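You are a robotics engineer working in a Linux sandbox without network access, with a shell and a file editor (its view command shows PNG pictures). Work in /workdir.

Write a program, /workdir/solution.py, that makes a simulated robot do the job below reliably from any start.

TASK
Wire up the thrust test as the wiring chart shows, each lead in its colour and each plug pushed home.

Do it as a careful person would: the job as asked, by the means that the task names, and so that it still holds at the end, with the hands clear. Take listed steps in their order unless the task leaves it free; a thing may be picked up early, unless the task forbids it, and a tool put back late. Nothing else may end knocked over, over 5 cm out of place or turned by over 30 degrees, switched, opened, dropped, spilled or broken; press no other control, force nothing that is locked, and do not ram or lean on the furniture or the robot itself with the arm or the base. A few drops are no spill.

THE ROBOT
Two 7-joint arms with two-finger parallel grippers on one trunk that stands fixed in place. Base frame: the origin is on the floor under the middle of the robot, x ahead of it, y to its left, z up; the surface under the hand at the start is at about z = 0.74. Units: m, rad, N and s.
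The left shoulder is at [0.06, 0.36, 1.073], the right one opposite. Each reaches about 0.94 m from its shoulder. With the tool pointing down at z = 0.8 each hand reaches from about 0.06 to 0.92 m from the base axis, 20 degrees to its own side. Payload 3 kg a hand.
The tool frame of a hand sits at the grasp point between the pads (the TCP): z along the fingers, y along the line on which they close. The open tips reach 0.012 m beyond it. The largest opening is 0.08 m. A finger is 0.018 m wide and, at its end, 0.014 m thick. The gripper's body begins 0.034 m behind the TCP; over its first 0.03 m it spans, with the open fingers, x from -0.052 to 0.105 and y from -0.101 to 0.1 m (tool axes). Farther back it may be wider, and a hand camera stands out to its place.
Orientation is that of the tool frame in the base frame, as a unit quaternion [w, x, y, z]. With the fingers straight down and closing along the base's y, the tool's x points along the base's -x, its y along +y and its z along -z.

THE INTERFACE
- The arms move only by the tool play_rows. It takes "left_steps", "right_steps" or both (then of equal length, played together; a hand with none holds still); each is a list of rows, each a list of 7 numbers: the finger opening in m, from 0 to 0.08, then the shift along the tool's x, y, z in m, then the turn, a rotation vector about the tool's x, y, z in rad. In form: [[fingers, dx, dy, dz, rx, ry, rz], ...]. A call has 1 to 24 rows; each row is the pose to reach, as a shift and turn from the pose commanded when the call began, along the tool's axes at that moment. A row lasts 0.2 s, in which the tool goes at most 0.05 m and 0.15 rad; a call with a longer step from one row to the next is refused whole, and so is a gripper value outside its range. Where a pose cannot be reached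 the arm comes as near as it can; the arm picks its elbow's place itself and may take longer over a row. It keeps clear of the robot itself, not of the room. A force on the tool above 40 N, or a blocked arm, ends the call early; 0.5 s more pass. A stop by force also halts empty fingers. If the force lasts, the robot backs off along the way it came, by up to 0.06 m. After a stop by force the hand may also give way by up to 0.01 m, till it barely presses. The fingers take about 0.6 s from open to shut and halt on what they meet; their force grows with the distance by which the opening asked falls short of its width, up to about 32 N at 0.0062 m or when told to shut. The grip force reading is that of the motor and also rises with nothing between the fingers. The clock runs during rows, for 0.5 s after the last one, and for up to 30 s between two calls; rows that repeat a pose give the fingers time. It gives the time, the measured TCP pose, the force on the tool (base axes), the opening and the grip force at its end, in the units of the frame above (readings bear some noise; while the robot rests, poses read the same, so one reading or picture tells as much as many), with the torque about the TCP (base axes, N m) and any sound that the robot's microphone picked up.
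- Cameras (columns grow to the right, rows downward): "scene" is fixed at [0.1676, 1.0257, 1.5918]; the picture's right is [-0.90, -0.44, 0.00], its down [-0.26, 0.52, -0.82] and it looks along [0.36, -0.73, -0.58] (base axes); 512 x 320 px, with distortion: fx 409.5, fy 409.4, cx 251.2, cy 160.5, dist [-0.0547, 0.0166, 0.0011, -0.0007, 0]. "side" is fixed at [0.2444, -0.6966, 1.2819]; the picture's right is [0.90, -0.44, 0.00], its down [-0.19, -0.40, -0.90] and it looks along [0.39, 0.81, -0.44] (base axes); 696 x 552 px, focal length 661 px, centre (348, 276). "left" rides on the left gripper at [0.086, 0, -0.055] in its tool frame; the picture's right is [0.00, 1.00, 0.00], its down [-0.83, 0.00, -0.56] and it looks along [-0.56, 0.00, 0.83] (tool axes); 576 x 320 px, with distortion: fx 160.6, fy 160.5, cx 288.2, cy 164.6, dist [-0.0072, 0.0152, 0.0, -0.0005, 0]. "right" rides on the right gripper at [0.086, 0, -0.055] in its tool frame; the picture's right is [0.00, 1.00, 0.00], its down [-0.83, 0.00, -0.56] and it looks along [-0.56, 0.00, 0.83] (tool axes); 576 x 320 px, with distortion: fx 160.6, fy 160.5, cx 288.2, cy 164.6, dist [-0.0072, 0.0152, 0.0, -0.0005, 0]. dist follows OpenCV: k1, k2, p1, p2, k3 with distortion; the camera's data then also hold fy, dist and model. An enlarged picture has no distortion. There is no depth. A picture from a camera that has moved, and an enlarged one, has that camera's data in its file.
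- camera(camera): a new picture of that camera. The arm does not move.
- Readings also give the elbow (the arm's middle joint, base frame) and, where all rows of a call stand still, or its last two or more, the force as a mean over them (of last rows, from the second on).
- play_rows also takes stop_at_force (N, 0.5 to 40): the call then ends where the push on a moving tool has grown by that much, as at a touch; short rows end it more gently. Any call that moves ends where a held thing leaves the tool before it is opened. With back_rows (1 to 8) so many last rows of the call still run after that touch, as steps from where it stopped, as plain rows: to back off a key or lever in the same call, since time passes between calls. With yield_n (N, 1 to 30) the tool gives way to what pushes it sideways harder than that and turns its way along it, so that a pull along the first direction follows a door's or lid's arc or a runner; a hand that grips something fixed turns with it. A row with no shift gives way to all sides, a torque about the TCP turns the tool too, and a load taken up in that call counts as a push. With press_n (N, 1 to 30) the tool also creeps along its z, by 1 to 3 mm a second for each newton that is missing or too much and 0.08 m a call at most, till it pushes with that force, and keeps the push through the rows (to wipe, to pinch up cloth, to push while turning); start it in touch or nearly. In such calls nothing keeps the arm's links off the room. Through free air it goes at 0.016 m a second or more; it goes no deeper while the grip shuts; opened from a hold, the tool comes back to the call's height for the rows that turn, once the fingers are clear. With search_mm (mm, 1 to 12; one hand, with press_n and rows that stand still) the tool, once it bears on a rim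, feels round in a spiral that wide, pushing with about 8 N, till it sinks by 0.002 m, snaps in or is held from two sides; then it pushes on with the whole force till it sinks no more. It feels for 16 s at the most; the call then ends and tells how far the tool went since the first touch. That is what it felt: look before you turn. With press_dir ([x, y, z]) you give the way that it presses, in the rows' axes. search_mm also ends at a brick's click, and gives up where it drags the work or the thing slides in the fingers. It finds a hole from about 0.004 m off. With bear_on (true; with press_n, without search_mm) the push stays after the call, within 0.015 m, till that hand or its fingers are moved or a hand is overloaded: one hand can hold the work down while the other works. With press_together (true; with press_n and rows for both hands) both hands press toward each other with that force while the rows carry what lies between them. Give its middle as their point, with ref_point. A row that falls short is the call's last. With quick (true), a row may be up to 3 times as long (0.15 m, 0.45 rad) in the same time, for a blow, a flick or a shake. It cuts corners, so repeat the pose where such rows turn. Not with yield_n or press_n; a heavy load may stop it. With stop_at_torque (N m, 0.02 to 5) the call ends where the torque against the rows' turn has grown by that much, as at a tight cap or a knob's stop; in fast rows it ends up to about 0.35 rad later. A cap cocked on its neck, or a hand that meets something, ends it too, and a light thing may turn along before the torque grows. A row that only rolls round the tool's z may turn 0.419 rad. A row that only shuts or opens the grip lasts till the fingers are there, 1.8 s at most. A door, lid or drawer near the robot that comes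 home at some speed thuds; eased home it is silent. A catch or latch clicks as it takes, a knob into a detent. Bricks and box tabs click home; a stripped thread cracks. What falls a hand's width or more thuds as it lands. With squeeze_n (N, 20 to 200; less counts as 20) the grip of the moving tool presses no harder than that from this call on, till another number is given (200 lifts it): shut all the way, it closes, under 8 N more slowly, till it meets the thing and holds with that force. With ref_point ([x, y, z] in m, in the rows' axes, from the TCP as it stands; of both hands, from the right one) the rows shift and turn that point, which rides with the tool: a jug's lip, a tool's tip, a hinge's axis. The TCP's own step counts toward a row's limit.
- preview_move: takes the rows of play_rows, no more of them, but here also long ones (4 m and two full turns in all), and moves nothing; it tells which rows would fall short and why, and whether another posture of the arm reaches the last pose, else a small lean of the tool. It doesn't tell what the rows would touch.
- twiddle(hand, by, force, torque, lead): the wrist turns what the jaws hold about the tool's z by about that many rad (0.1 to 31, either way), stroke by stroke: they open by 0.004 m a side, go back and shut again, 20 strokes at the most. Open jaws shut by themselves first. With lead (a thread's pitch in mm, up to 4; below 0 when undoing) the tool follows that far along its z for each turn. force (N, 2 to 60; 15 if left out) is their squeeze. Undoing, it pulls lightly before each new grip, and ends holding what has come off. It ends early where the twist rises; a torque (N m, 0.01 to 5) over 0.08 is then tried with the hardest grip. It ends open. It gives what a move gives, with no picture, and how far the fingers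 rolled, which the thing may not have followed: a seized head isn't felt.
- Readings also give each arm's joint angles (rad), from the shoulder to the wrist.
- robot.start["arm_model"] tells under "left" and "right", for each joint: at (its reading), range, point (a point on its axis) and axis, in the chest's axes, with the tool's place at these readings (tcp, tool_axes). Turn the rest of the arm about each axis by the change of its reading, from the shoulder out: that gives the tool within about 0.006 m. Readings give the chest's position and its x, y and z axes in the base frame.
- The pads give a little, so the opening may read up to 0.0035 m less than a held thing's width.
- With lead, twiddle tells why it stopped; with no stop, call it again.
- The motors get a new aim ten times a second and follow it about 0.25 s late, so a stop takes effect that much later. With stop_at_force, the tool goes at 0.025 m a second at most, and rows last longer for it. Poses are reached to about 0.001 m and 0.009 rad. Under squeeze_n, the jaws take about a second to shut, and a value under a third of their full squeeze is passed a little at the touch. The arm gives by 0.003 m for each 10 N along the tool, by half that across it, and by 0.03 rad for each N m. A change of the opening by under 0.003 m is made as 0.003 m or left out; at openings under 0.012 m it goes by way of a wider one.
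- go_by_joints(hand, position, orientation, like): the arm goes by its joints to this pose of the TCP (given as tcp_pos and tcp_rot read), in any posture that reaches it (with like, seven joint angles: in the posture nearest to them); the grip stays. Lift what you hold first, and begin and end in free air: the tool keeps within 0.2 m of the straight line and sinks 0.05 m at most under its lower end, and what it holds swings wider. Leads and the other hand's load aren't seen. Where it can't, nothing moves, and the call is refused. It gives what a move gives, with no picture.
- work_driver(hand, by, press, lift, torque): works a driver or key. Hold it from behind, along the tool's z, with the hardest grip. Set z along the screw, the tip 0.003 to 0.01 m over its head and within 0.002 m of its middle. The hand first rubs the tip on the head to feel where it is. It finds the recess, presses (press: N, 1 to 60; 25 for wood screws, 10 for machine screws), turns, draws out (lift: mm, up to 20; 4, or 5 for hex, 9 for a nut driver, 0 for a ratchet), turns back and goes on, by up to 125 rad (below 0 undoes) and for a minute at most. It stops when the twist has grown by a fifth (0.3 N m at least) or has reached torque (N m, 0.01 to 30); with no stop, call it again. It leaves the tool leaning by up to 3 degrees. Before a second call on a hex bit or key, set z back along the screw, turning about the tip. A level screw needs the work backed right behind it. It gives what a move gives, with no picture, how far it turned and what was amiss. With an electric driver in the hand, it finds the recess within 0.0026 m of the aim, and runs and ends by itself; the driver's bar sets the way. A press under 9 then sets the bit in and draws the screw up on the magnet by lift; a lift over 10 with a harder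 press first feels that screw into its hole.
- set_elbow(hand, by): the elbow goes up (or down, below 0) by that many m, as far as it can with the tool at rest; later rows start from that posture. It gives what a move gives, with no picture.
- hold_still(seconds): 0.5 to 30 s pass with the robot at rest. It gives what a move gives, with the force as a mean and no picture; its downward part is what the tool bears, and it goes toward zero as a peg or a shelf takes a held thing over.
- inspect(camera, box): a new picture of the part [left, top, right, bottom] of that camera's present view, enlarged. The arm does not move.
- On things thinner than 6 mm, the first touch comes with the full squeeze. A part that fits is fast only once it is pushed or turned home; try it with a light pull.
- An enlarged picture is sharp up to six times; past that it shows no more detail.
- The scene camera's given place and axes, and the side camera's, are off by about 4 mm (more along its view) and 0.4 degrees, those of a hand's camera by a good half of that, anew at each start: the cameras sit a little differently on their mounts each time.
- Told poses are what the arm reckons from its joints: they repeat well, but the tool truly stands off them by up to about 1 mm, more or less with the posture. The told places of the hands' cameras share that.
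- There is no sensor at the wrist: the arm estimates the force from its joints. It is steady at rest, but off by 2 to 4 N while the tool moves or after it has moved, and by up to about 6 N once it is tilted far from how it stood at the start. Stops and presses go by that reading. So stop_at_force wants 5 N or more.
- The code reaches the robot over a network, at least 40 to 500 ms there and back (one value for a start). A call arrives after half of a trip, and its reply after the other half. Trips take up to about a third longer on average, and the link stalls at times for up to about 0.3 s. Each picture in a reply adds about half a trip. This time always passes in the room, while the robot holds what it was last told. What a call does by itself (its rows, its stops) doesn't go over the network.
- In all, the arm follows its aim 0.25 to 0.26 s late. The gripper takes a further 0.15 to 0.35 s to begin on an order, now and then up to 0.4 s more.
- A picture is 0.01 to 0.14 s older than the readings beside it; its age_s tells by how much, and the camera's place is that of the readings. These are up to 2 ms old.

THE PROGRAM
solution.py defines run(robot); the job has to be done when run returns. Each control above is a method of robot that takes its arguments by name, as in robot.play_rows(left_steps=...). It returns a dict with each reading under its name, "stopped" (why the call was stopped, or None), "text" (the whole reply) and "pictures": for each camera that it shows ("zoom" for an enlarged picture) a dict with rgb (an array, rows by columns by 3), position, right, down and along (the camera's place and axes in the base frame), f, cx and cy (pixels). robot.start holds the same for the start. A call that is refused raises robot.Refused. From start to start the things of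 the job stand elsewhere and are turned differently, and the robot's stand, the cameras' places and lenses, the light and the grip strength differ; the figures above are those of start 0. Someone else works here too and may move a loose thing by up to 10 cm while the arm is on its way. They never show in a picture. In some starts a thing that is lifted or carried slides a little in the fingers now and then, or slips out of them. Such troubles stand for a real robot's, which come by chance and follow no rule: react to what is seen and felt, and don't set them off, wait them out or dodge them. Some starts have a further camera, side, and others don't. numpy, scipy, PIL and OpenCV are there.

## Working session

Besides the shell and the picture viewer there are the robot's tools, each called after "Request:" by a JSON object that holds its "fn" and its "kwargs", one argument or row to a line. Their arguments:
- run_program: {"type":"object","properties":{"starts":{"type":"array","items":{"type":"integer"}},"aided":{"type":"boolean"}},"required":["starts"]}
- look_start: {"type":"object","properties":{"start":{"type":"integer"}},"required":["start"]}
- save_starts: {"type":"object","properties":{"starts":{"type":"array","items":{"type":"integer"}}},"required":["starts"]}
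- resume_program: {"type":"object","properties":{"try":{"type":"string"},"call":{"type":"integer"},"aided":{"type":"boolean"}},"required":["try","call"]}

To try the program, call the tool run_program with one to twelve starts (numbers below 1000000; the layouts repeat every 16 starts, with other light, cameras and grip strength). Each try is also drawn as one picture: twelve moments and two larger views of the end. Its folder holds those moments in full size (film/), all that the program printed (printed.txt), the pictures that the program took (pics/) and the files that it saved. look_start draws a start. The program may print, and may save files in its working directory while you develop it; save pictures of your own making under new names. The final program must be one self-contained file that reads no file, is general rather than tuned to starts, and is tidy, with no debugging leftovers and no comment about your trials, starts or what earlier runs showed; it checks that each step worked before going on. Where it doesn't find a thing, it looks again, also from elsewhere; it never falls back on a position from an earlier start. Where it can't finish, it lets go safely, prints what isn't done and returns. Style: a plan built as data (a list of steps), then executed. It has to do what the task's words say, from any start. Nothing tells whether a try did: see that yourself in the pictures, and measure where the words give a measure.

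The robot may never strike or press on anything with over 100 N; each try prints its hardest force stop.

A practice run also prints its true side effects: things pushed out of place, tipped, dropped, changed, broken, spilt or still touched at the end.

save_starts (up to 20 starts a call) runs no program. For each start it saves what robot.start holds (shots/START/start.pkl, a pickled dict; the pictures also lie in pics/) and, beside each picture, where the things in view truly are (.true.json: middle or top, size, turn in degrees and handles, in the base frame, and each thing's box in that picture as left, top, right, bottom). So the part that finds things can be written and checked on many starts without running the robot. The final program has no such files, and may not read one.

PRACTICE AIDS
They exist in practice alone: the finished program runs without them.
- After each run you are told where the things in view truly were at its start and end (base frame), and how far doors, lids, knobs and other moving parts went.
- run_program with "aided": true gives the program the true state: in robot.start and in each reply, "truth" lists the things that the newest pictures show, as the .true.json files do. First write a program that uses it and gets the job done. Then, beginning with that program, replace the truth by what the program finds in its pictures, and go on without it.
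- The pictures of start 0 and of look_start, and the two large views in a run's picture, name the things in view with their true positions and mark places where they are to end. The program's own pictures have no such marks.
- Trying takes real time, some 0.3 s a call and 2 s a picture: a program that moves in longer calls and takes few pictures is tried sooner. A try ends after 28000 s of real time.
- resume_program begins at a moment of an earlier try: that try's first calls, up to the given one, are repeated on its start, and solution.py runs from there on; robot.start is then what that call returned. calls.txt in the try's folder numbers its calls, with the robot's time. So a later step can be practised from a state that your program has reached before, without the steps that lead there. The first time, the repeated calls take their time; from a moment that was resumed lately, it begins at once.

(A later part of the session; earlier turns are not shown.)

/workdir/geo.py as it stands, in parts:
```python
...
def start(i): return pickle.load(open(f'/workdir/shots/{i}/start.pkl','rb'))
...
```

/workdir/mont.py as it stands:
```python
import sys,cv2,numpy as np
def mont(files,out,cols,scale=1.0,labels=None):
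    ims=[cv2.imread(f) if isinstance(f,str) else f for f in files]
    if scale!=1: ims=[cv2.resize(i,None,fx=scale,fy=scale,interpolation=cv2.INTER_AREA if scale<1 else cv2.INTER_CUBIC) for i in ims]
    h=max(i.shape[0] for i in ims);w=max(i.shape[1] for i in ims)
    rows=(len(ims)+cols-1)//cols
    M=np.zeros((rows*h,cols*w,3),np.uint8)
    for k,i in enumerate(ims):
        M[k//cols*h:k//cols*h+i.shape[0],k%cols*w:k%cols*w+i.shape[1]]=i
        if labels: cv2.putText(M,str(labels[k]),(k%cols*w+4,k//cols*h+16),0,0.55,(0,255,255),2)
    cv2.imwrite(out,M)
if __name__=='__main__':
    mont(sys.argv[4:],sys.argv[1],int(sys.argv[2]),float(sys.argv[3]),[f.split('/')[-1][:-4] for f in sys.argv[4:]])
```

View /workdir/v/a.png

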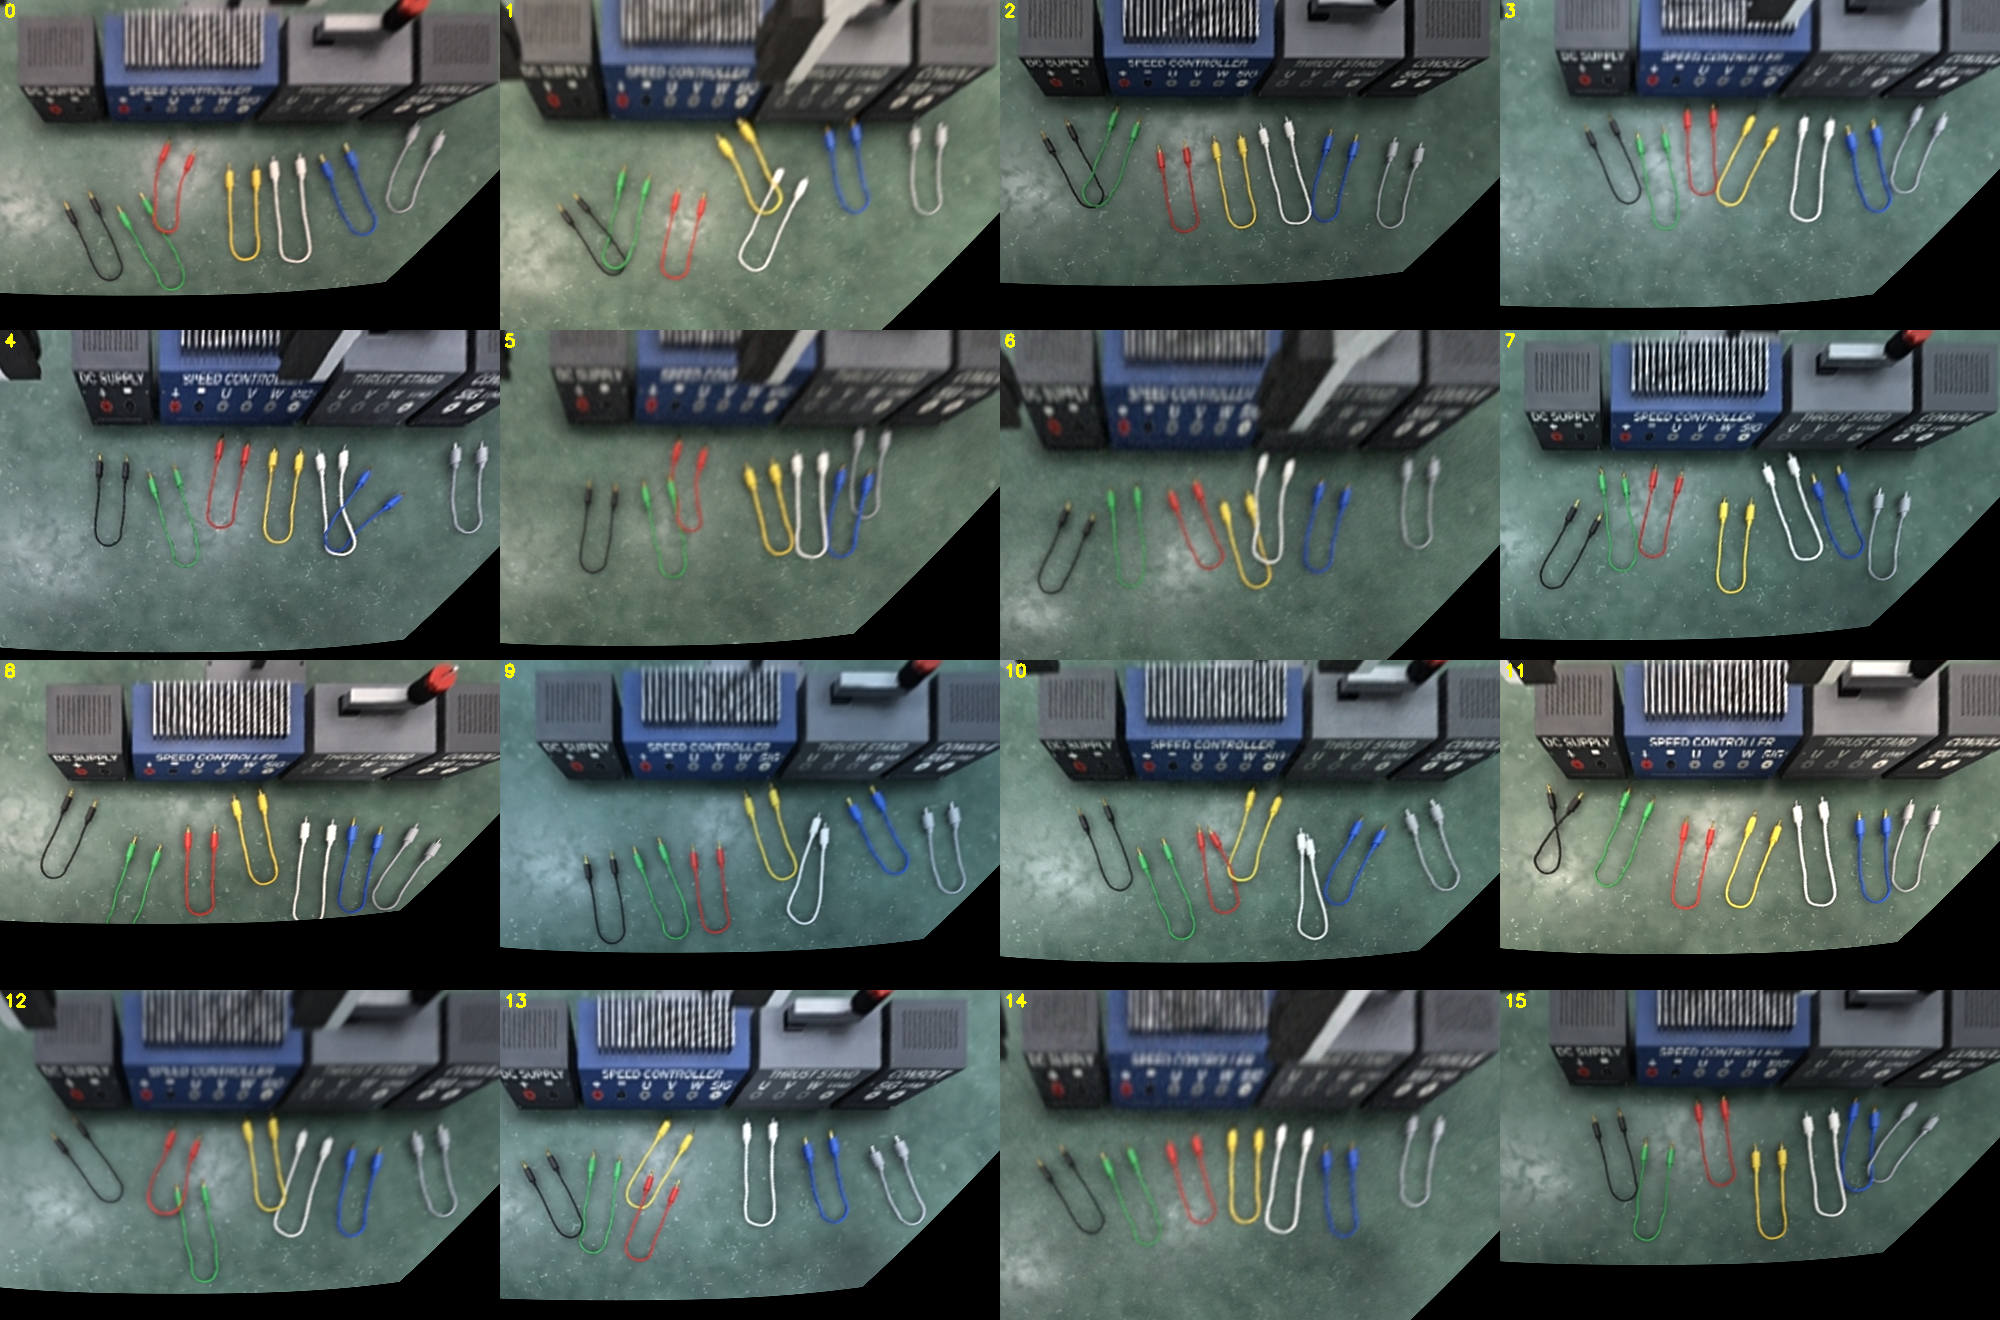

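```bash
cd /workdir; cat > base.py <<'E'
import time, pickle
import numpy as np, cv2
from scipy.spatial.transform import Rotation as Rot
def quat_mat(q): return Rot.from_quat([q[1],q[2],q[3],q[0]]).as_matrix()
DOWN=np.diag([-1.,1,-1])
def att(yaw=0,pitch=0,roll=0):
    return Rot.from_euler('ZYX',[yaw,-pitch,roll],degrees=True).as_matrix()@DOWN
class Arm:
    def __init__(s,robot,side):
        s.r=robot;s.side=side;s.read(robot.start);s.sync();s.g=s.w if s.w>0.07 else 0
        s.g=min(s.g,0.08)
    def read(s,o):
        s.o=o;s.p=np.array(o[s.side+'_tcp_pos']);s.R=quat_mat(o[s.side+'_tcp_rot']);s.w=o[s.side+'_grip_width'];s.F=np.array(o[s.side+'_ft_force'])
    def sync(s): s.cp=s.p.copy();s.cR=s.R.copy()
    def go(s,p=None,R=None,g=None,v=0.04,hold=0,**kw):
        p=s.cp.copy() if p is None else np.array(p,float);R=s.cR if R is None else R
        if g is not None: s.g=g
        while True:
            d=s.cR.T@(p-s.cp);w=Rot.from_matrix(s.cR.T@R).as_rotvec()
            n=int(max(1,np.ceil(np.linalg.norm(d)/v),np.ceil(np.linalg.norm(w)/0.14)))
            m=min(n,24-hold)
            rows=[[s.g,*(d*k/n),*(w*k/n)] for k in range(1,m+1)]
            rows+=[rows[-1]]*hold
            t=time.time()
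            o=s.r.play_rows(**{s.side+'_steps':[[float(x) for x in r] for r in rows]},**kw)
            s.read(o)
            s.cp=s.cp+s.cR@(d*m/n);s.cR=s.cR@Rot.from_rotvec(w*m/n).as_matrix()
            print(s.side,'go',p.round(4),'err',((s.p-s.cp)*1000).round(1),np.degrees(Rot.from_matrix(s.R@s.cR.T).as_rotvec()).round(2),'F',s.F,'w',s.w,'stop',o['stopped'],'clk',o['clock'],'dt %.1f'%(time.time()-t),list(o.get('pictures',{})))
            if o['stopped']: s.sync();return o
            if m==n: return o
E
cat base.py > solution.py; cat >> solution.py <<'E'
def run(robot):
    L=Arm(robot,'left');R=Arm(robot,'right')
    o=R.go([0.6,-0.2,0.95],att(0,20))
    print(o['text']);print(o.keys())
    t=time.time();o=robot.inspect(camera='side',box=[200,100,500,400]);print(time.time()-t,o['text'],{k:{a:(b if a!='rgb' else b.shape) for a,b in v.items()} for k,v in o['pictures'].items()})
    L.go([0.66,0.25,0.86],att(0,20))
    t=time.time();o=robot.camera(camera='left');print(time.time()-t,o['text'],o['pictures'].keys())
    for box in ([240,120,336,216],[144,60,432,220],[200,130,392,237]):
        t=time.time();o=robot.inspect(camera='left',box=box);print(time.time()-t,o['text'],{k:{a:(b if a!='rgb' else b.shape) for a,b in v.items()} for k,v in o['pictures'].items()})
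    o=robot.preview_move(left_steps=[[0.08,-0.4,0,0,0,0,0]]);print(o)
    R.go([0.6,0.0,0.90],att(90,70))
    o=robot.inspect(camera='right',box=[144,60,432,220])
    o=robot.hold_still(seconds=0.5);print(o['text'])
E
```

```text
(no output)
```

Request:
{"fn": "run_program", "kwargs": {
  "starts": [0]
}}

```text
start 0: the program ran to its end; ended at 12 s after 11 calls; force stops 0; side effects: none; picture: runs/002_start0/film.png
truly, at the start (base frame, m): black lead middle [0.502, 0.347, 0.743]; black plug middle [0.576, 0.41, 0.746], turned -65.0 degrees; black plug middle [0.598, 0.363, 0.746], turned -65.0 degrees; green lead middle [0.492, 0.231, 0.742]; green plug middle [0.569, 0.304, 0.746], turned -60.0 degrees; green plug middle [0.595, 0.259, 0.746], turned -60.0 degrees; red lead middle [0.601, 0.221, 0.745]; red plug middle [0.701, 0.223, 0.746], turned -112.0 degrees; red plug middle [0.681, 0.175, 0.746], turned -113.0 degrees; yellow lead middle [0.55, 0.067, 0.742]; yellow plug middle [0.648, 0.098, 0.746], turned -87.0 degrees; yellow plug middle [0.65, 0.046, 0.746], turned -87.0 degrees; white lead middle [0.557, -0.029, 0.742]; white plug middle [0.664, 0.01, 0.746], turned -83.0 degrees; white plug middle [0.671, -0.042, 0.746], turned -83.0 degrees; blue lead middle [0.591, -0.152, 0.743]
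truly, at the end (base frame, m): black lead middle [0.502, 0.347, 0.743]; black plug middle [0.576, 0.41, 0.746], turned -65.0 degrees; black plug middle [0.598, 0.363, 0.746], turned -65.0 degrees; green lead middle [0.492, 0.231, 0.742]; green plug middle [0.569, 0.304, 0.746], turned -60.0 degrees; green plug middle [0.595, 0.259, 0.746], turned -60.0 degrees; red lead middle [0.601, 0.221, 0.745]; red plug middle [0.701, 0.223, 0.746], turned -112.0 degrees; red plug middle [0.681, 0.175, 0.746], turned -113.0 degrees; yellow lead middle [0.55, 0.067, 0.742]; yellow plug middle [0.648, 0.098, 0.746], turned -87.0 degrees; yellow plug middle [0.65, 0.046, 0.746], turned -87.0 degrees; white lead middle [0.557, -0.029, 0.742]; white plug middle [0.664, 0.01, 0.746], turned -83.0 degrees; white plug middle [0.671, -0.042, 0.746], turned -83.0 degrees; blue lead middle [0.591, -0.152, 0.743]
323.8, 'age_s': 0.031, 'rgb': (552, 696, 3)}}
left go [0.66 0.25 0.86] err [-0.1 -0.5  0.7] [0.09 0.19 0.13] F [ 1.1 -0.8  0.6] w 0.0801 stop None clk 4.6 dt 1.1 []
0.6268503665924072 taken dict_keys(['left'])
0.48163437843322754 3.33 times; it has an f, cx and cy of its own {'zoom': {'position': array([0.5602, 0.2491, 0.8825]), 'right': array([-6.e-04,  1.e+00, -7.e-04]), 'down': array([0.5874, 0.001 , 0.8093]), 'along': array([ 8.093e-01,  1.000e-04, -5.874e-01]), 'f': 534.4, 'cx': 288.5, 'cy': 148.6, 'age_s': 0.029, 'rgb': (320, 576, 3)}}
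0.565770149230957 2.00 times; it has an f, cx and cy of its own {'zoom': {'position': array([0.5602, 0.2491, 0.8825]), 'right': array([-6.e-04,  1.e+00, -7.e-04]), 'down': array([0.5875, 0.001 , 0.8093]), 'along': array([ 8.093e-01,  1.000e-04, -5.875e-01]), 'f': 320.8, 'cx': 288.0, 'cy': 209.1, 'age_s': 0.03, 'rgb': (320, 576, 3)}}
0.485363245010376 2.99 times; it has an f, cx and cy of its own {'zoom': {'position': array([0.5602, 0.249 , 0.8825]), 'right': array([-6.e-04,  1.e+00, -7.e-04]), 'down': array([0.5875, 0.0009, 0.8093]), 'along': array([ 8.093e-01,  1.000e-04, -5.875e-01]), 'f': 479.5, 'cx': 264.5, 'cy': 103.3, 'age_s': 0.048, 'rgb': (320, 576, 3)}}
{'stopped': None, 'text': 'left hand would fall short: row 1 (row 1: the arm is stretched; short by 0.119 m and 0.0 rad; no clear posture reaches the last pose from here)', 'left hand would fall short': 'row 1 (row 1: the arm is stretched; short by 0.119 m and 0.0 rad; no clear posture reaches the last pose from here)', 'pictures': {}}
right go [0.6 0.  0.9] err [-0.1 -0.2  0.3] [ 0.19 -0.02 -0.11] F [-2.1  0.3 -1.3] w 0.0801 stop None clk 10.2 dt 2.0 []
clock: 11.9
left_tcp_pos: [0.6595, 0.2496, 0.8601]
left_tcp_rot: [0.172, 0.0, 0.985, 0.001]
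left_ft_force: [-1.2, 1.4, -0.3]
left_mean force: [-1.18, 1.41, -0.29]
left_wrist_torque: [-0.09, -0.08, -0.11]
left_grip_width: 0.0801
left_finger_force: 0.0
left_joint angles: [0.201, 0.426, -0.04, 2.224, -0.265, 0.157, 0.422]
left_elbow: [0.2619, 0.322, 1.3271]
right_tcp_pos: [0.5997, -0.0002, 0.8998]
right_tcp_rot: [0.406, -0.578, 0.58, 0.406]
right_ft_force: [-1.7, -0.7, -1.9]
right_mean force: [-1.72, -0.75, -1.83]
right_wrist_torque: [0.16, -0.02, -0.11]
right_grip_width: 0.0801
right_finger_force: 0.0
right_joint angles: [-0.787, 1.461, 1.274, 2.108, -0.248, 0.244, -1.463]
right_elbow: [0.3389, -0.5291, 1.0841]
chest position: [-0.0, -0.0002, 1.073]
chest axes: [[1.0, 0.0, 0.0], [0.0, 1.0, 0.0], [0.0, 0.0, 1.0]]
```

```bash
cd /workdir; ls -R runs/002_start0; cat runs/002_start0/calls.txt; head -c 1800 runs/002_start0/printed.txt
```

```text
runs/002_start0:
calls.txt
film
film.png
pics
printed.txt
solution.py

runs/002_start0/film:
00_0s.png
01_0s.png
02_5s.png
03_5s.png
04_5s.png
05_5s.png
06_10s.png
07_10s.png
08_10s.png
09_10s.png
10_12s.png
11_12s.png

runs/002_start0/pics:
000_left.json
000_left.png
000_right.json
000_right.png
000_scene.json
000_scene.png
000_side.json
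000_side.png
002_zoom.json
002_zoom.png
004_left.json
004_left.png
005_zoom.json
005_zoom.png
007_zoom.json
007_zoom.png
008_zoom.json
008_zoom.png
011_zoom.json
011_zoom.png
1 2.0 s play_rows
2 2.3 s inspect
3 4.6 s play_rows
4 5.0 s camera
5 5.4 s inspect
6 5.8 s inspect
7 6.2 s inspect
8 6.6 s preview_move
9 10.2 s play_rows
10 10.5 s inspect
11 11.9 s hold_still
right go [ 0.6  -0.2   0.95] err [ 0.5  0.4 -0.4] [-0.15  0.19  0.21] F [ 0.8  0.2 -0.8] w 0.0801 stop None clk 2.0 dt 1.0 []
clock: 2.0
left_tcp_pos: [0.5808, 0.2807, 1.1073]
left_tcp_rot: [0.0, -0.001, 1.0, 0.0]
left_ft_force: [0.7, 0.0, 0.6]
left_wrist_torque: [-0.03, 0.15, 0.07]
left_grip_width: 0.0801
left_finger_force: 0.0
left_joint angles: [0.084, -0.089, 0.065, 2.077, 0.007, 1.152, 0.148]
left_elbow: [0.1132, 0.3501, 1.3949]
right_tcp_pos: [0.6005, -0.1996, 0.9496]
right_tcp_rot: [0.172, -0.002, 0.985, -0.001]
right_ft_force: [0.8, 0.2, -0.8]
right_wrist_torque: [0.06, 0.25, -0.03]
right_grip_width: 0.0801
right_finger_force: 0.1
right_joint angles: [0.264, 0.119, 0.016, 2.381, -0.305, 0.323, 0.55]
right_elbow: [0.1751, -0.328, 1.377]
right joints allow a turn about the tool's z of: [1.571, -4.363]
chest position: [0.0002, -0.0002, 1.073]
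chest axes: [[1.0, 0.0, -0.0002], [0.0, 1.0, 0.0], [0.0002, 0.0, 1.0]]
dict_keys(['stopped', 'text', 'clock', 'left_tcp_pos', 'left_tcp_rot', 'left_ft_force', 'left_wrist_torque', 'left_grip_width', 'left_finger_force', 'left_joint angles', 'left_elbow', 'right_tcp_pos', 'right_tcp_rot', 'right_ft_force', 'right_wrist_torque', 'right_grip_width', 'right_finger_force', 'right_joint angles', 'right_elbow', "right joints allow a turn about the tool's z of", 'chest position', 'chest axes', 'pictures'])
1.0547666549682617 1.84 times; it has an f, cx and cy of its own {'zoom': {'position': array([ 0.2444, -0.6966,  1.2819]), 'right': array([ 0.8991, -0.4378,  0.    ]), 'down': array([-0.1936, -0.3975, -0.8969]), 'along': array([ 0.3927,  0.8064, -0.4422]), 'f': 1215.4, 'cx': 344.3, 'cy': 323.8, 'age_s': 0.031, 'rgb': (552, 696, 3)}}
left go [0.66 0.25 0.86] err [-0.1 -0.5  0.7] [0.09 0.19 0.13] F [ 1.1 -0.8  0.6] w 0.0801 stop None 
```

```bash
cd /workdir; python3 mont.py v/a.png 3 1 runs/002_start0/pics/{002_zoom,004_left,005_zoom,007_zoom,008_zoom,011_zoom}.png
```

```text
(no output)
```

View /workdir/v/a.png

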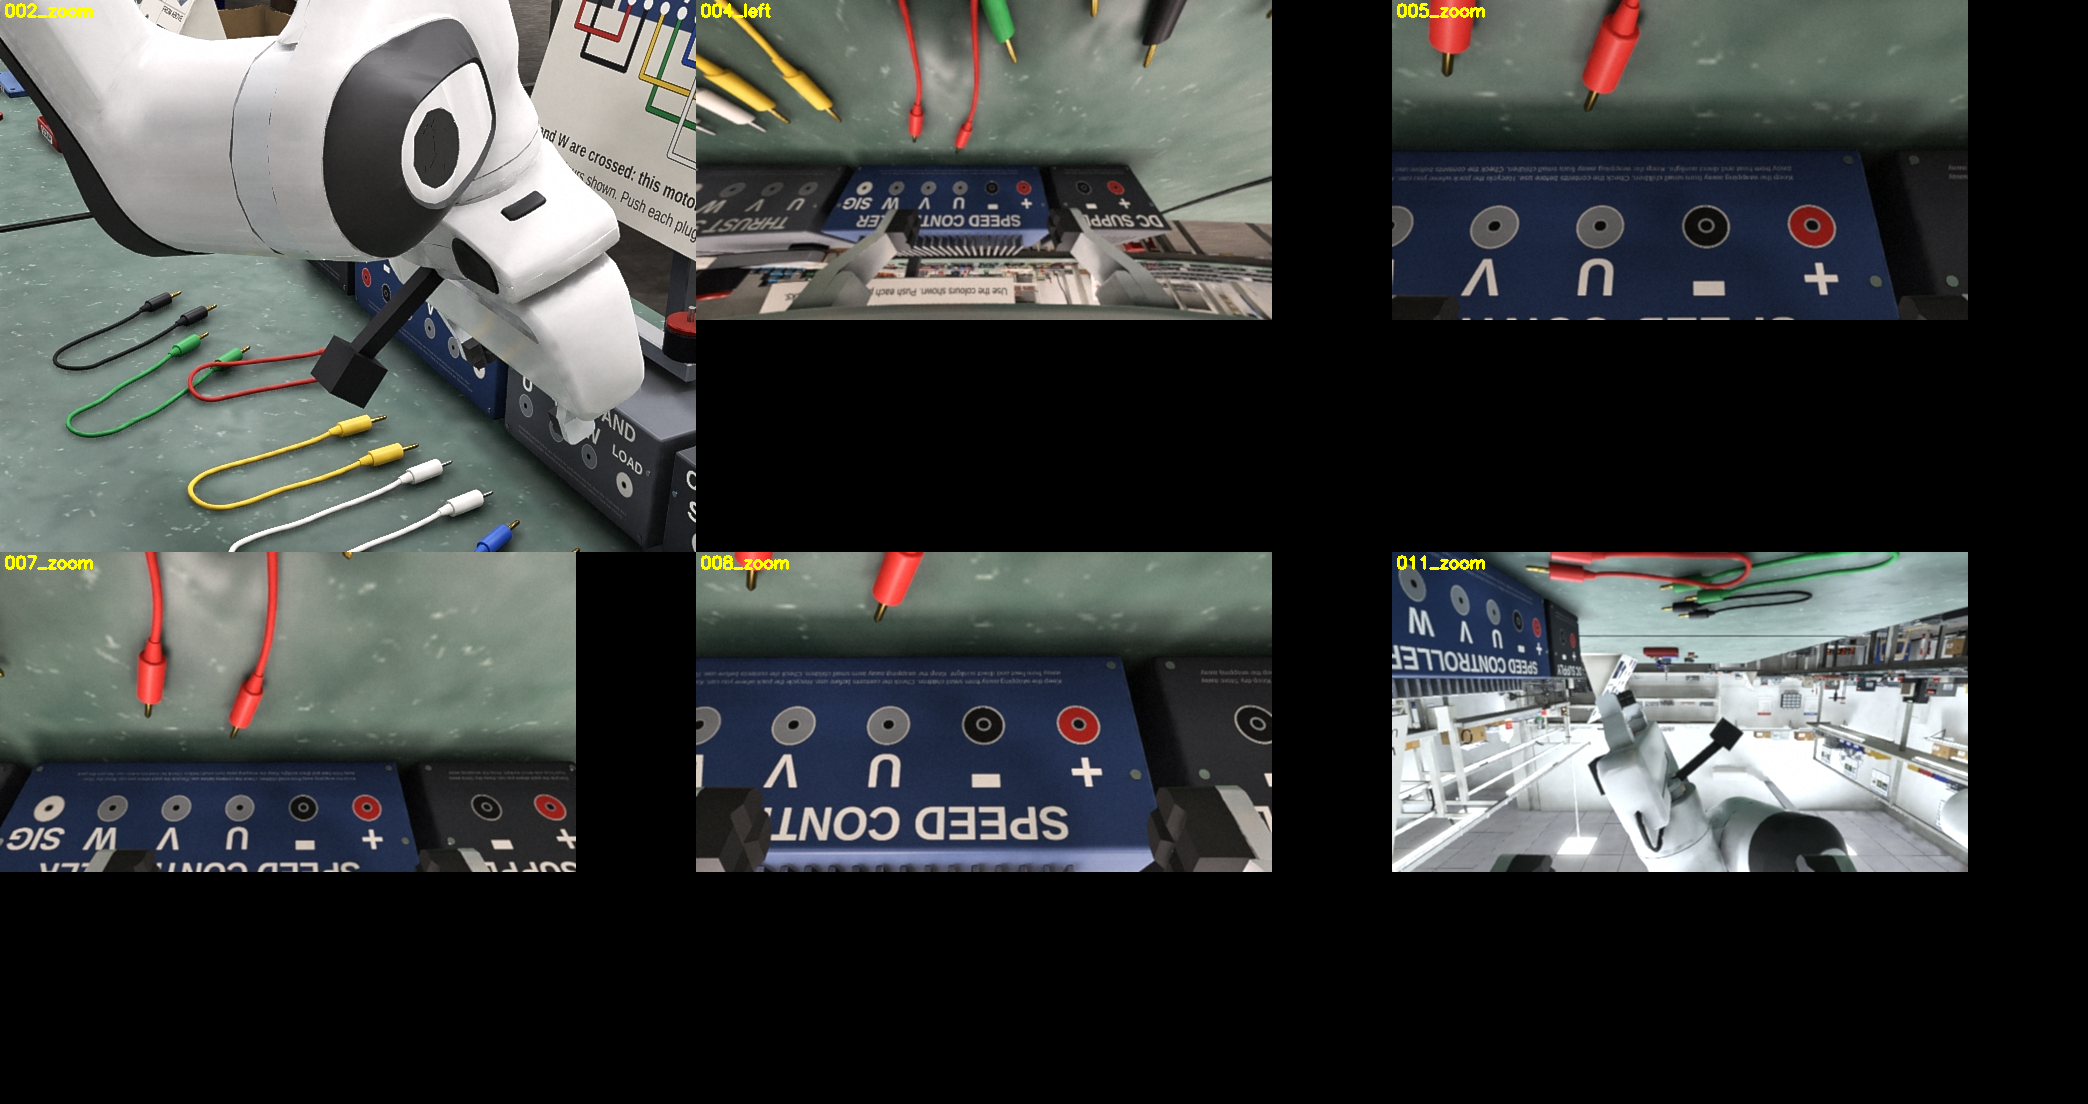

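```bash
cd /workdir; cat >> base.py <<'E'
def cam_proj(p,P):
    c=np.array([p['right'],p['down'],p['along']])@(np.array(P)-p['position'])
    return np.array([p['cx']+p['f']*c[0]/c[2],p['cy']+p['f']*c[1]/c[2]])
def zoom(robot,name,P,k,full=None):
    full=full or robot.camera(camera=name)['pictures'][name]
    u,v=cam_proj(full,P);h,w=full['rgb'].shape[:2];a,b=w/k/2,h/k/2
    u=np.clip(u,a,w-a);v=np.clip(v,b,h-b)
    o=robot.inspect(camera=name,box=[int(round(x)) for x in(u-a,v-b,u+a,v+b)])
    print('zoom',name,P,o['text'][:30],[ (t['name'],t['centre']) for t in o.get('truth',[])] if isinstance(o.get('truth'),list) else o.get('truth'))
    return o
E
cat base.py > solution.py; cat >> solution.py <<'E'
def run(robot):
    L=Arm(robot,'left');R=Arm(robot,'right')
    print(robot.start.get('truth'))
    R.go([0.5,-0.35,1.1])
    # camera looking straight down
    for P in ([0.65,0.046,0.746],[0.671,-0.042,0.746]):
        A=att(0,-34)
        L.go(np.array(P)+[0,0,0.15]-A@[0.086,0,-0.055],A)
        zoom(robot,'left',P,6)
    L.go([0.6,0.3,0.95],att(0,0))
    for y in (0.37,0.26,0.15,0.05):
        L.go([0.70,y,0.82],att(0,20))
        zoom(robot,'left',[0.765,y,0.776],2)
    L.go([0.66,0.2,0.84],att(0,20),g=0.0,hold=5)
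    f=robot.camera(camera='left')['pictures']['left']
    zoom(robot,'left',L.p,6,f)
    R.go([0.6,-0.0,0.90],att(90,34))
    f=robot.camera(camera='right')['pictures']['right']
    zoom(robot,'right',L.p+[-0.04,0,0.02],4,f)
    L.go([0.6,0.35,1.0])
    R.go([0.6,-0.05,0.90],att(0,20))
    for y in (-0.05,-0.16,-0.28):
        R.go([0.70,y,0.82],att(0,20))
        zoom(robot,'right',[0.765,y,0.776],2)
    R.go([0.62,0.0,1.0],att(0,55))
    zoom(robot,'right',[0.95,0.05,1.05],2)
E
```

```text
(no output)
```

Request:
{"fn": "run_program", "kwargs": {
  "starts": [0],
  "aided": true
}}

```text
start 0: the program ran to its end; ended at 46 s after 40 calls; force stops 0; side effects: none; picture: runs/003_start0/film.png
truly, at the start (base frame, m): black lead middle [0.502, 0.347, 0.743]; black plug middle [0.576, 0.41, 0.746], turned -65.0 degrees; black plug middle [0.598, 0.363, 0.746], turned -65.0 degrees; green lead middle [0.492, 0.231, 0.742]; green plug middle [0.569, 0.304, 0.746], turned -60.0 degrees; green plug middle [0.595, 0.259, 0.746], turned -60.0 degrees; red lead middle [0.601, 0.221, 0.745]; red plug middle [0.701, 0.223, 0.746], turned -112.0 degrees; red plug middle [0.681, 0.175, 0.746], turned -113.0 degrees; yellow lead middle [0.55, 0.067, 0.742]; yellow plug middle [0.648, 0.098, 0.746], turned -87.0 degrees; yellow plug middle [0.65, 0.046, 0.746], turned -87.0 degrees; white lead middle [0.557, -0.029, 0.742]; white plug middle [0.664, 0.01, 0.746], turned -83.0 degrees; white plug middle [0.671, -0.042, 0.746], turned -83.0 degrees; blue lead middle [0.591, -0.152, 0.743]
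truly, at the end (base frame, m): black lead middle [0.502, 0.347, 0.743]; black plug middle [0.576, 0.41, 0.746], turned -65.0 degrees; black plug middle [0.598, 0.363, 0.746], turned -65.0 degrees; green lead middle [0.492, 0.231, 0.742]; green plug middle [0.569, 0.304, 0.746], turned -60.0 degrees; green plug middle [0.595, 0.259, 0.746], turned -60.0 degrees; red lead middle [0.601, 0.221, 0.745]; red plug middle [0.701, 0.223, 0.746], turned -112.0 degrees; red plug middle [0.681, 0.175, 0.746], turned -113.0 degrees; yellow lead middle [0.55, 0.067, 0.742]; yellow plug middle [0.648, 0.098, 0.746], turned -87.0 degrees; yellow plug middle [0.65, 0.046, 0.746], turned -87.0 degrees; white lead middle [0.557, -0.029, 0.742]; white plug middle [0.664, 0.01, 0.746], turned -83.0 degrees; white plug middle [0.671, -0.042, 0.746], turned -83.0 degrees; blue lead middle [0.591, -0.152, 0.743]
hite plug', [0.671, -0.042, 0.746]), ('blue lead', [0.591, -0.152, 0.743])]
right go [ 0.7  -0.16  0.82] err [ 0.   1.5 -0.1] [ 0.   -0.04 -0.  ] F [ 0.1 -0.1 -0.4] w 0.0801 stop None clk 38.3 dt 1.1 []
zoom right [0.765, -0.16, 0.776] 2.00 times; it has an f, cx an [('black lead', [0.502, 0.347, 0.743]), ('black plug', [0.576, 0.41, 0.746]), ('black plug', [0.598, 0.363, 0.746]), ('green lead', [0.492, 0.231, 0.742]), ('green plug', [0.569, 0.304, 0.746]), ('green plug', [0.595, 0.259, 0.746]), ('red lead', [0.601, 0.221, 0.745]), ('red plug', [0.701, 0.223, 0.746]), ('red plug', [0.681, 0.175, 0.746]), ('yellow lead', [0.55, 0.067, 0.742]), ('yellow plug', [0.648, 0.098, 0.746]), ('yellow plug', [0.65, 0.046, 0.746]), ('white lead', [0.557, -0.029, 0.742]), ('white plug', [0.664, 0.01, 0.746]), ('white plug', [0.671, -0.042, 0.746]), ('blue lead', [0.591, -0.152, 0.743])]
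right go [ 0.7  -0.28  0.82] err [ 0.1  0.9 -0.2] [ 0.   -0.04 -0.  ] F [ 0.1 -0.9 -0.6] w 0.0801 stop None clk 40.9 dt 0.9 []
zoom right [0.765, -0.28, 0.776] 2.00 times; it has an f, cx an [('black lead', [0.502, 0.347, 0.743]), ('black plug', [0.576, 0.41, 0.746]), ('black plug', [0.598, 0.363, 0.746]), ('green lead', [0.492, 0.231, 0.742]), ('green plug', [0.569, 0.304, 0.746]), ('green plug', [0.595, 0.259, 0.746]), ('red lead', [0.601, 0.221, 0.745]), ('red plug', [0.701, 0.223, 0.746]), ('red plug', [0.681, 0.175, 0.746]), ('yellow lead', [0.55, 0.067, 0.742]), ('yellow plug', [0.648, 0.098, 0.746]), ('yellow plug', [0.65, 0.046, 0.746]), ('white lead', [0.557, -0.029, 0.742]), ('white plug', [0.664, 0.01, 0.746]), ('white plug', [0.671, -0.042, 0.746]), ('blue lead', [0.591, -0.152, 0.743])]
right go [0.62 0.   1.  ] err [ 0.2 -1.  -1.2] [0.1  0.23 0.05] F [ 0.3  0.6 -1.3] w 0.0801 stop None clk 45.2 dt 1.6 []
zoom right [0.95, 0.05, 1.05] 2.00 times; it has an f, cx an [('black lead', [0.502, 0.347, 0.743]), ('black plug', [0.576, 0.41, 0.746]), ('black plug', [0.598, 0.363, 0.746]), ('green lead', [0.492, 0.231, 0.742]), ('green plug', [0.569, 0.304, 0.746]), ('green plug', [0.595, 0.259, 0.746]), ('red lead', [0.601, 0.221, 0.745]), ('red plug', [0.701, 0.223, 0.746]), ('red plug', [0.681, 0.175, 0.746]), ('yellow lead', [0.55, 0.067, 0.742]), ('yellow plug', [0.648, 0.098, 0.746]), ('yellow plug', [0.65, 0.046, 0.746]), ('white lead', [0.557, -0.029, 0.742]), ('white plug', [0.664, 0.01, 0.746]), ('white plug', [0.671, -0.042, 0.746]), ('blue lead', [0.591, -0.152, 0.743])]
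```

```bash
cd /workdir; d=$(ls -d runs/*/ | tail -1); cut -c1-420 $d/printed.txt; python3 mont.py v/a.png 3 1 $d/pics/*zoom.png
```

```text
[{'name': 'black lead', 'centre': [0.502, 0.347, 0.743], 'corners': [[0.575, 0.352, 0.746], [0.553, 0.399, 0.746], [0.448, 0.342, 0.742], [0.464, 0.31, 0.742]], 'top_z': 0.746}, {'name': 'black plug', 'centre': [0.576, 0.41, 0.746], 'size': [0.013, 0.013, 0.056], 'yaw': -65.0, 'tilt': 90, 'foot_top_z': [0.74, 0.753]}, {'name': 'black plug', 'centre': [0.598, 0.363, 0.746], 'size': [0.013, 0.013, 0.056], 'yaw': -65.0,
right go [ 0.5  -0.35  1.1 ] err [0.  0.  0.1] [0.23 0.   0.  ] F [ 0.6  0.2 -0.7] w 0.0801 stop None clk 1.9 dt 1.0 []
left go [0.6905 0.046  0.8023] err [-6.9 11.8 14.9] [-0.   -1.84 -0.  ] F [-0.5  0.2  0.2] w 0.0801 stop None clk 5.2 dt 1.9 []
zoom left [0.65, 0.046, 0.746] 6.00 times; it has an f, cx an [('black lead', [0.502, 0.347, 0.743]), ('black plug', [0.576, 0.41, 0.746]), ('black plug', [0.598, 0.363, 0.746]), ('green lead', [0.492, 0.231, 0.742]), ('green plug', [0.569, 0.304, 0.746]), ('green plug', [0.595, 0.259, 0.746]), ('red lead', [0.601, 0.221, 0.745]), ('red plug', [0.701, 0.223, 0.746]), ('red plug', [0.681, 0.175, 0.746]), ('yellow lead
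left go [ 0.7115 -0.042   0.8023] err [-28.2  97.8  14.9] [ 0.   -1.84 -0.  ] F [-0.9 -0.2  1.5] w 0.0801 stop None clk 7.0 dt 0.7 []
zoom left [0.671, -0.042, 0.746] 6.03 times; it has an f, cx an [('black lead', [0.502, 0.347, 0.743]), ('black plug', [0.576, 0.41, 0.746]), ('black plug', [0.598, 0.363, 0.746]), ('green lead', [0.492, 0.231, 0.742]), ('green plug', [0.569, 0.304, 0.746]), ('green plug', [0.595, 0.259, 0.746]), ('red lead', [0.601, 0.221, 0.745]), ('red plug', [0.701, 0.223, 0.746]), ('red plug', [0.681, 0.175, 0.746]), ('yellow le
left go [0.6  0.3  0.95] err [-33.   98.3  12.8] [-0.23 -2.06 -0.11] F [-1.2 -0.2  0.9] w 0.0801 stop None clk 11.3 dt 2.0 []
left go [0.7  0.37 0.82] err [-28.9  97.2  15. ] [-0.11 -1.68 -0.02] F [-1.3 -0.5  0.5] w 0.0801 stop None clk 13.2 dt 1.2 []
zoom left [0.765, 0.37, 0.776] 2.00 times; it has an f, cx an [('black lead', [0.502, 0.347, 0.743]), ('black plug', [0.576, 0.41, 0.746]), ('black plug', [0.598, 0.363, 0.746]), ('green lead', [0.492, 0.231, 0.742]), ('green plug', [0.569, 0.304, 0.746]), ('green plug', [0.595, 0.259, 0.746]), ('red lead', [0.601, 0.221, 0.745]), ('red plug', [0.701, 0.223, 0.746]), ('red plug', [0.681, 0.175, 0.746]), ('yellow lead
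left go [0.7  0.26 0.82] err [-28.2  98.1  14.9] [-0.02 -1.79  0.11] F [-0.7 -1.7  1.2] w 0.0801 stop None clk 15.4 dt 0.8 []
zoom left [0.765, 0.26, 0.776] 2.00 times; it has an f, cx an [('black lead', [0.502, 0.347, 0.743]), ('black plug', [0.576, 0.41, 0.746]), ('black plug', [0.598, 0.363, 0.746]), ('green lead', [0.492, 0.231, 0.742]), ('green plug', [0.569, 0.304, 0.746]), ('green plug', [0.595, 0.259, 0.746]), ('red lead', [0.601, 0.221, 0.745]), ('red plug', [0.701, 0.223, 0.746]), ('red plug', [0.681, 0.175, 0.746]), ('yellow lead
left go [0.7  0.15 0.82] err [-28.1  98.8  14.8] [-0.02 -1.79  0.11] F [ 0.1 -1.4 -0.3] w 0.0801 stop None clk 17.6 dt 0.9 []
zoom left [0.765, 0.15, 0.776] 2.00 times; it has an f, cx an [('black lead', [0.502, 0.347, 0.743]), ('black plug', [0.576, 0.41, 0.746]), ('black plug', [0.598, 0.363, 0.746]), ('green lead', [0.492, 0.231, 0.742]), ('green plug', [0.569, 0.304, 0.746]), ('green plug', [0.595, 0.259, 0.746]), ('red lead', [0.601, 0.221, 0.745]), ('red plug', [0.701, 0.223, 0.746]), ('red plug', [0.681, 0.175, 0.746]), ('yellow lead
left go [0.7  0.05 0.82] err [-28.8  98.   14.3] [-0.11 -1.79 -0.02] F [-1.8 -0.5  0.7] w 0.0801 stop None clk 20.1 dt 0.9 []
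zoom left [0.765, 0.05, 0.776] 2.00 times; it has an f, cx an [('black lead', [0.502, 0.347, 0.743]), ('black plug', [0.576, 0.41, 0.746]), ('black plug', [0.598, 0.363, 0.746]), ('green lead', [0.492, 0.231, 0.742]), ('green plug', [0.569, 0.304, 0.746]), ('green plug', [0.595, 0.259, 0.746]), ('red lead', [0.601, 0.221, 0.745]), ('red plug', [0.701, 0.223, 0.746]), ('red plug', [0.681, 0.175, 0.746]), ('yellow lead
left go [0.66 0.2  0.84] err [-29.3  97.7  14. ] [ 0.04 -1.79 -0.23] F [-1.2  1.9  0.5] w 0.0 stop None clk 23.5 dt 1.4 []
zoom left [0.6307 0.2977 0.854 ] 6.00 times; it has an f, cx an [('black lead', [0.502, 0.347, 0.743]), ('black plug', [0.576, 0.41, 0.746]), ('black plug', [0.598, 0.363, 0.746]), ('green lead', [0.492, 0.231, 0.742]), ('green plug', [0.569, 0.304, 0.746]), ('green plug', [0.595, 0.259, 0.746]), ('red lead', [0.601, 0.221, 0.745]), ('red plug', [0.701, 0.223, 0.746]), ('red plug', [0.681, 0.175, 0.746]), ('yellow le
right go [ 0.6 -0.   0.9] err [0.  0.  0.5] [-0.21  0.1  -0.05] F [-0.3 -1.   0.6] w 0.0801 stop None clk 27.5 dt 1.8 []
zoom right [0.5907 0.2977 0.874 ] 3.99 times; it has an f, cx an [('black lead', [0.502, 0.347, 0.743]), ('black plug', [0.576, 0.41, 0.746]), ('black plug', [0.598, 0.363, 0.746]), ('green lead', [0.492, 0.231, 0.742]), ('green plug', [0.569, 0.304, 0.746]), ('green plug', [0.595, 0.259, 0.746]), ('red lead', [0.601, 0.221, 0.745]), ('red plug', [0.701, 0.223, 0.746]), ('red plug', [0.681, 0.175, 0.746]), ('yellow l
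left go [0.6  0.35 1.  ] err [-33.7  98.2  11.8] [-0.05 -1.79 -0.36] F [-0.6  0.6  0.7] w 0.0 stop None clk 30.4 dt 1.2 []
right go [ 0.6  -0.05  0.9 ] err [ 0.2 -0.8 -0.1] [ 0.25 -0.04 -0.07] F [ 1.6  0.2 -0.9] w 0.0801 stop None clk 33.6 dt 1.9 []
right go [ 0.7  -0.05  0.82] err [ 0.  -0.6 -0.2] [-0.    0.08  0.  ] F [ 0.8 -1.6 -1.2] w 0.0801 stop None clk 35.4 dt 0.9 []
zoom right [0.765, -0.05, 0.776] 2.00 times; it has an f, cx an [('black lead', [0.502, 0.347, 0.743]), ('black plug', [0.576, 0.41, 0.746]), ('black plug', [0.598, 0.363, 0.746]), ('green lead', [0.492, 0.231, 0.742]), ('green plug', [0.569, 0.304, 0.746]), ('green plug', [0.595, 0.259, 0.746]), ('red lead', [0.601, 0.221, 0.745]), ('red plug', [0.701, 0.223, 0.746]), ('red plug', [0.681, 0.175, 0.746]), ('yellow le
right go [ 0.7  -0.16  0.82] err [ 0.   1.5 -0.1] [ 0.   -0.04 -0.  ] F [ 0.1 -0.1 -0.4] w 0.0801 stop None clk 38.3 dt 1.1 []
zoom right [0.765, -0.16, 0.776] 2.00 times; it has an f, cx an [('black lead', [0.502, 0.347, 0.743]), ('black plug', [0.576, 0.41, 0.746]), ('black plug', [0.598, 0.363, 0.746]), ('green lead', [0.492, 0.231, 0.742]), ('green plug', [0.569, 0.304, 0.746]), ('green plug', [0.595, 0.259, 0.746]), ('red lead', [0.601, 0.221, 0.745]), ('red plug', [0.701, 0.223, 0.746]), ('red plug', [0.681, 0.175, 0.746]), ('yellow le
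right go [ 0.7  -0.28  0.82] err [ 0.1  0.9 -0.2] [ 0.   -0.04 -0.  ] F [ 0.1 -0.9 -0.6] w 0.0801 stop None clk 40.9 dt 0.9 []
zoom right [0.765, -0.28, 0.776] 2.00 times; it has an f, cx an [('black lead', [0.502, 0.347, 0.743]), ('black plug', [0.576, 0.41, 0.746]), ('black plug', [0.598, 0.363, 0.746]), ('green lead', [0.492, 0.231, 0.742]), ('green plug', [0.569, 0.304, 0.746]), ('green plug', [0.595, 0.259, 0.746]), ('red lead', [0.601, 0.221, 0.745]), ('red plug', [0.701, 0.223, 0.746]), ('red plug', [0.681, 0.175, 0.746]), ('yellow le
right go [0.62 0.   1.  ] err [ 0.2 -1.  -1.2] [0.1  0.23 0.05] F [ 0.3  0.6 -1.3] w 0.0801 stop None clk 45.2 dt 1.6 []
zoom right [0.95, 0.05, 1.05] 2.00 times; it has an f, cx an [('black lead', [0.502, 0.347, 0.743]), ('black plug', [0.576, 0.41, 0.746]), ('black plug', [0.598, 0.363, 0.746]), ('green lead', [0.492, 0.231, 0.742]), ('green plug', [0.569, 0.304, 0.746]), ('green plug', [0.595, 0.259, 0.746]), ('red lead', [0.601, 0.221, 0.745]), ('red plug', [0.701, 0.223, 0.746]), ('red plug', [0.681, 0.175, 0.746]), ('yellow lead'
```

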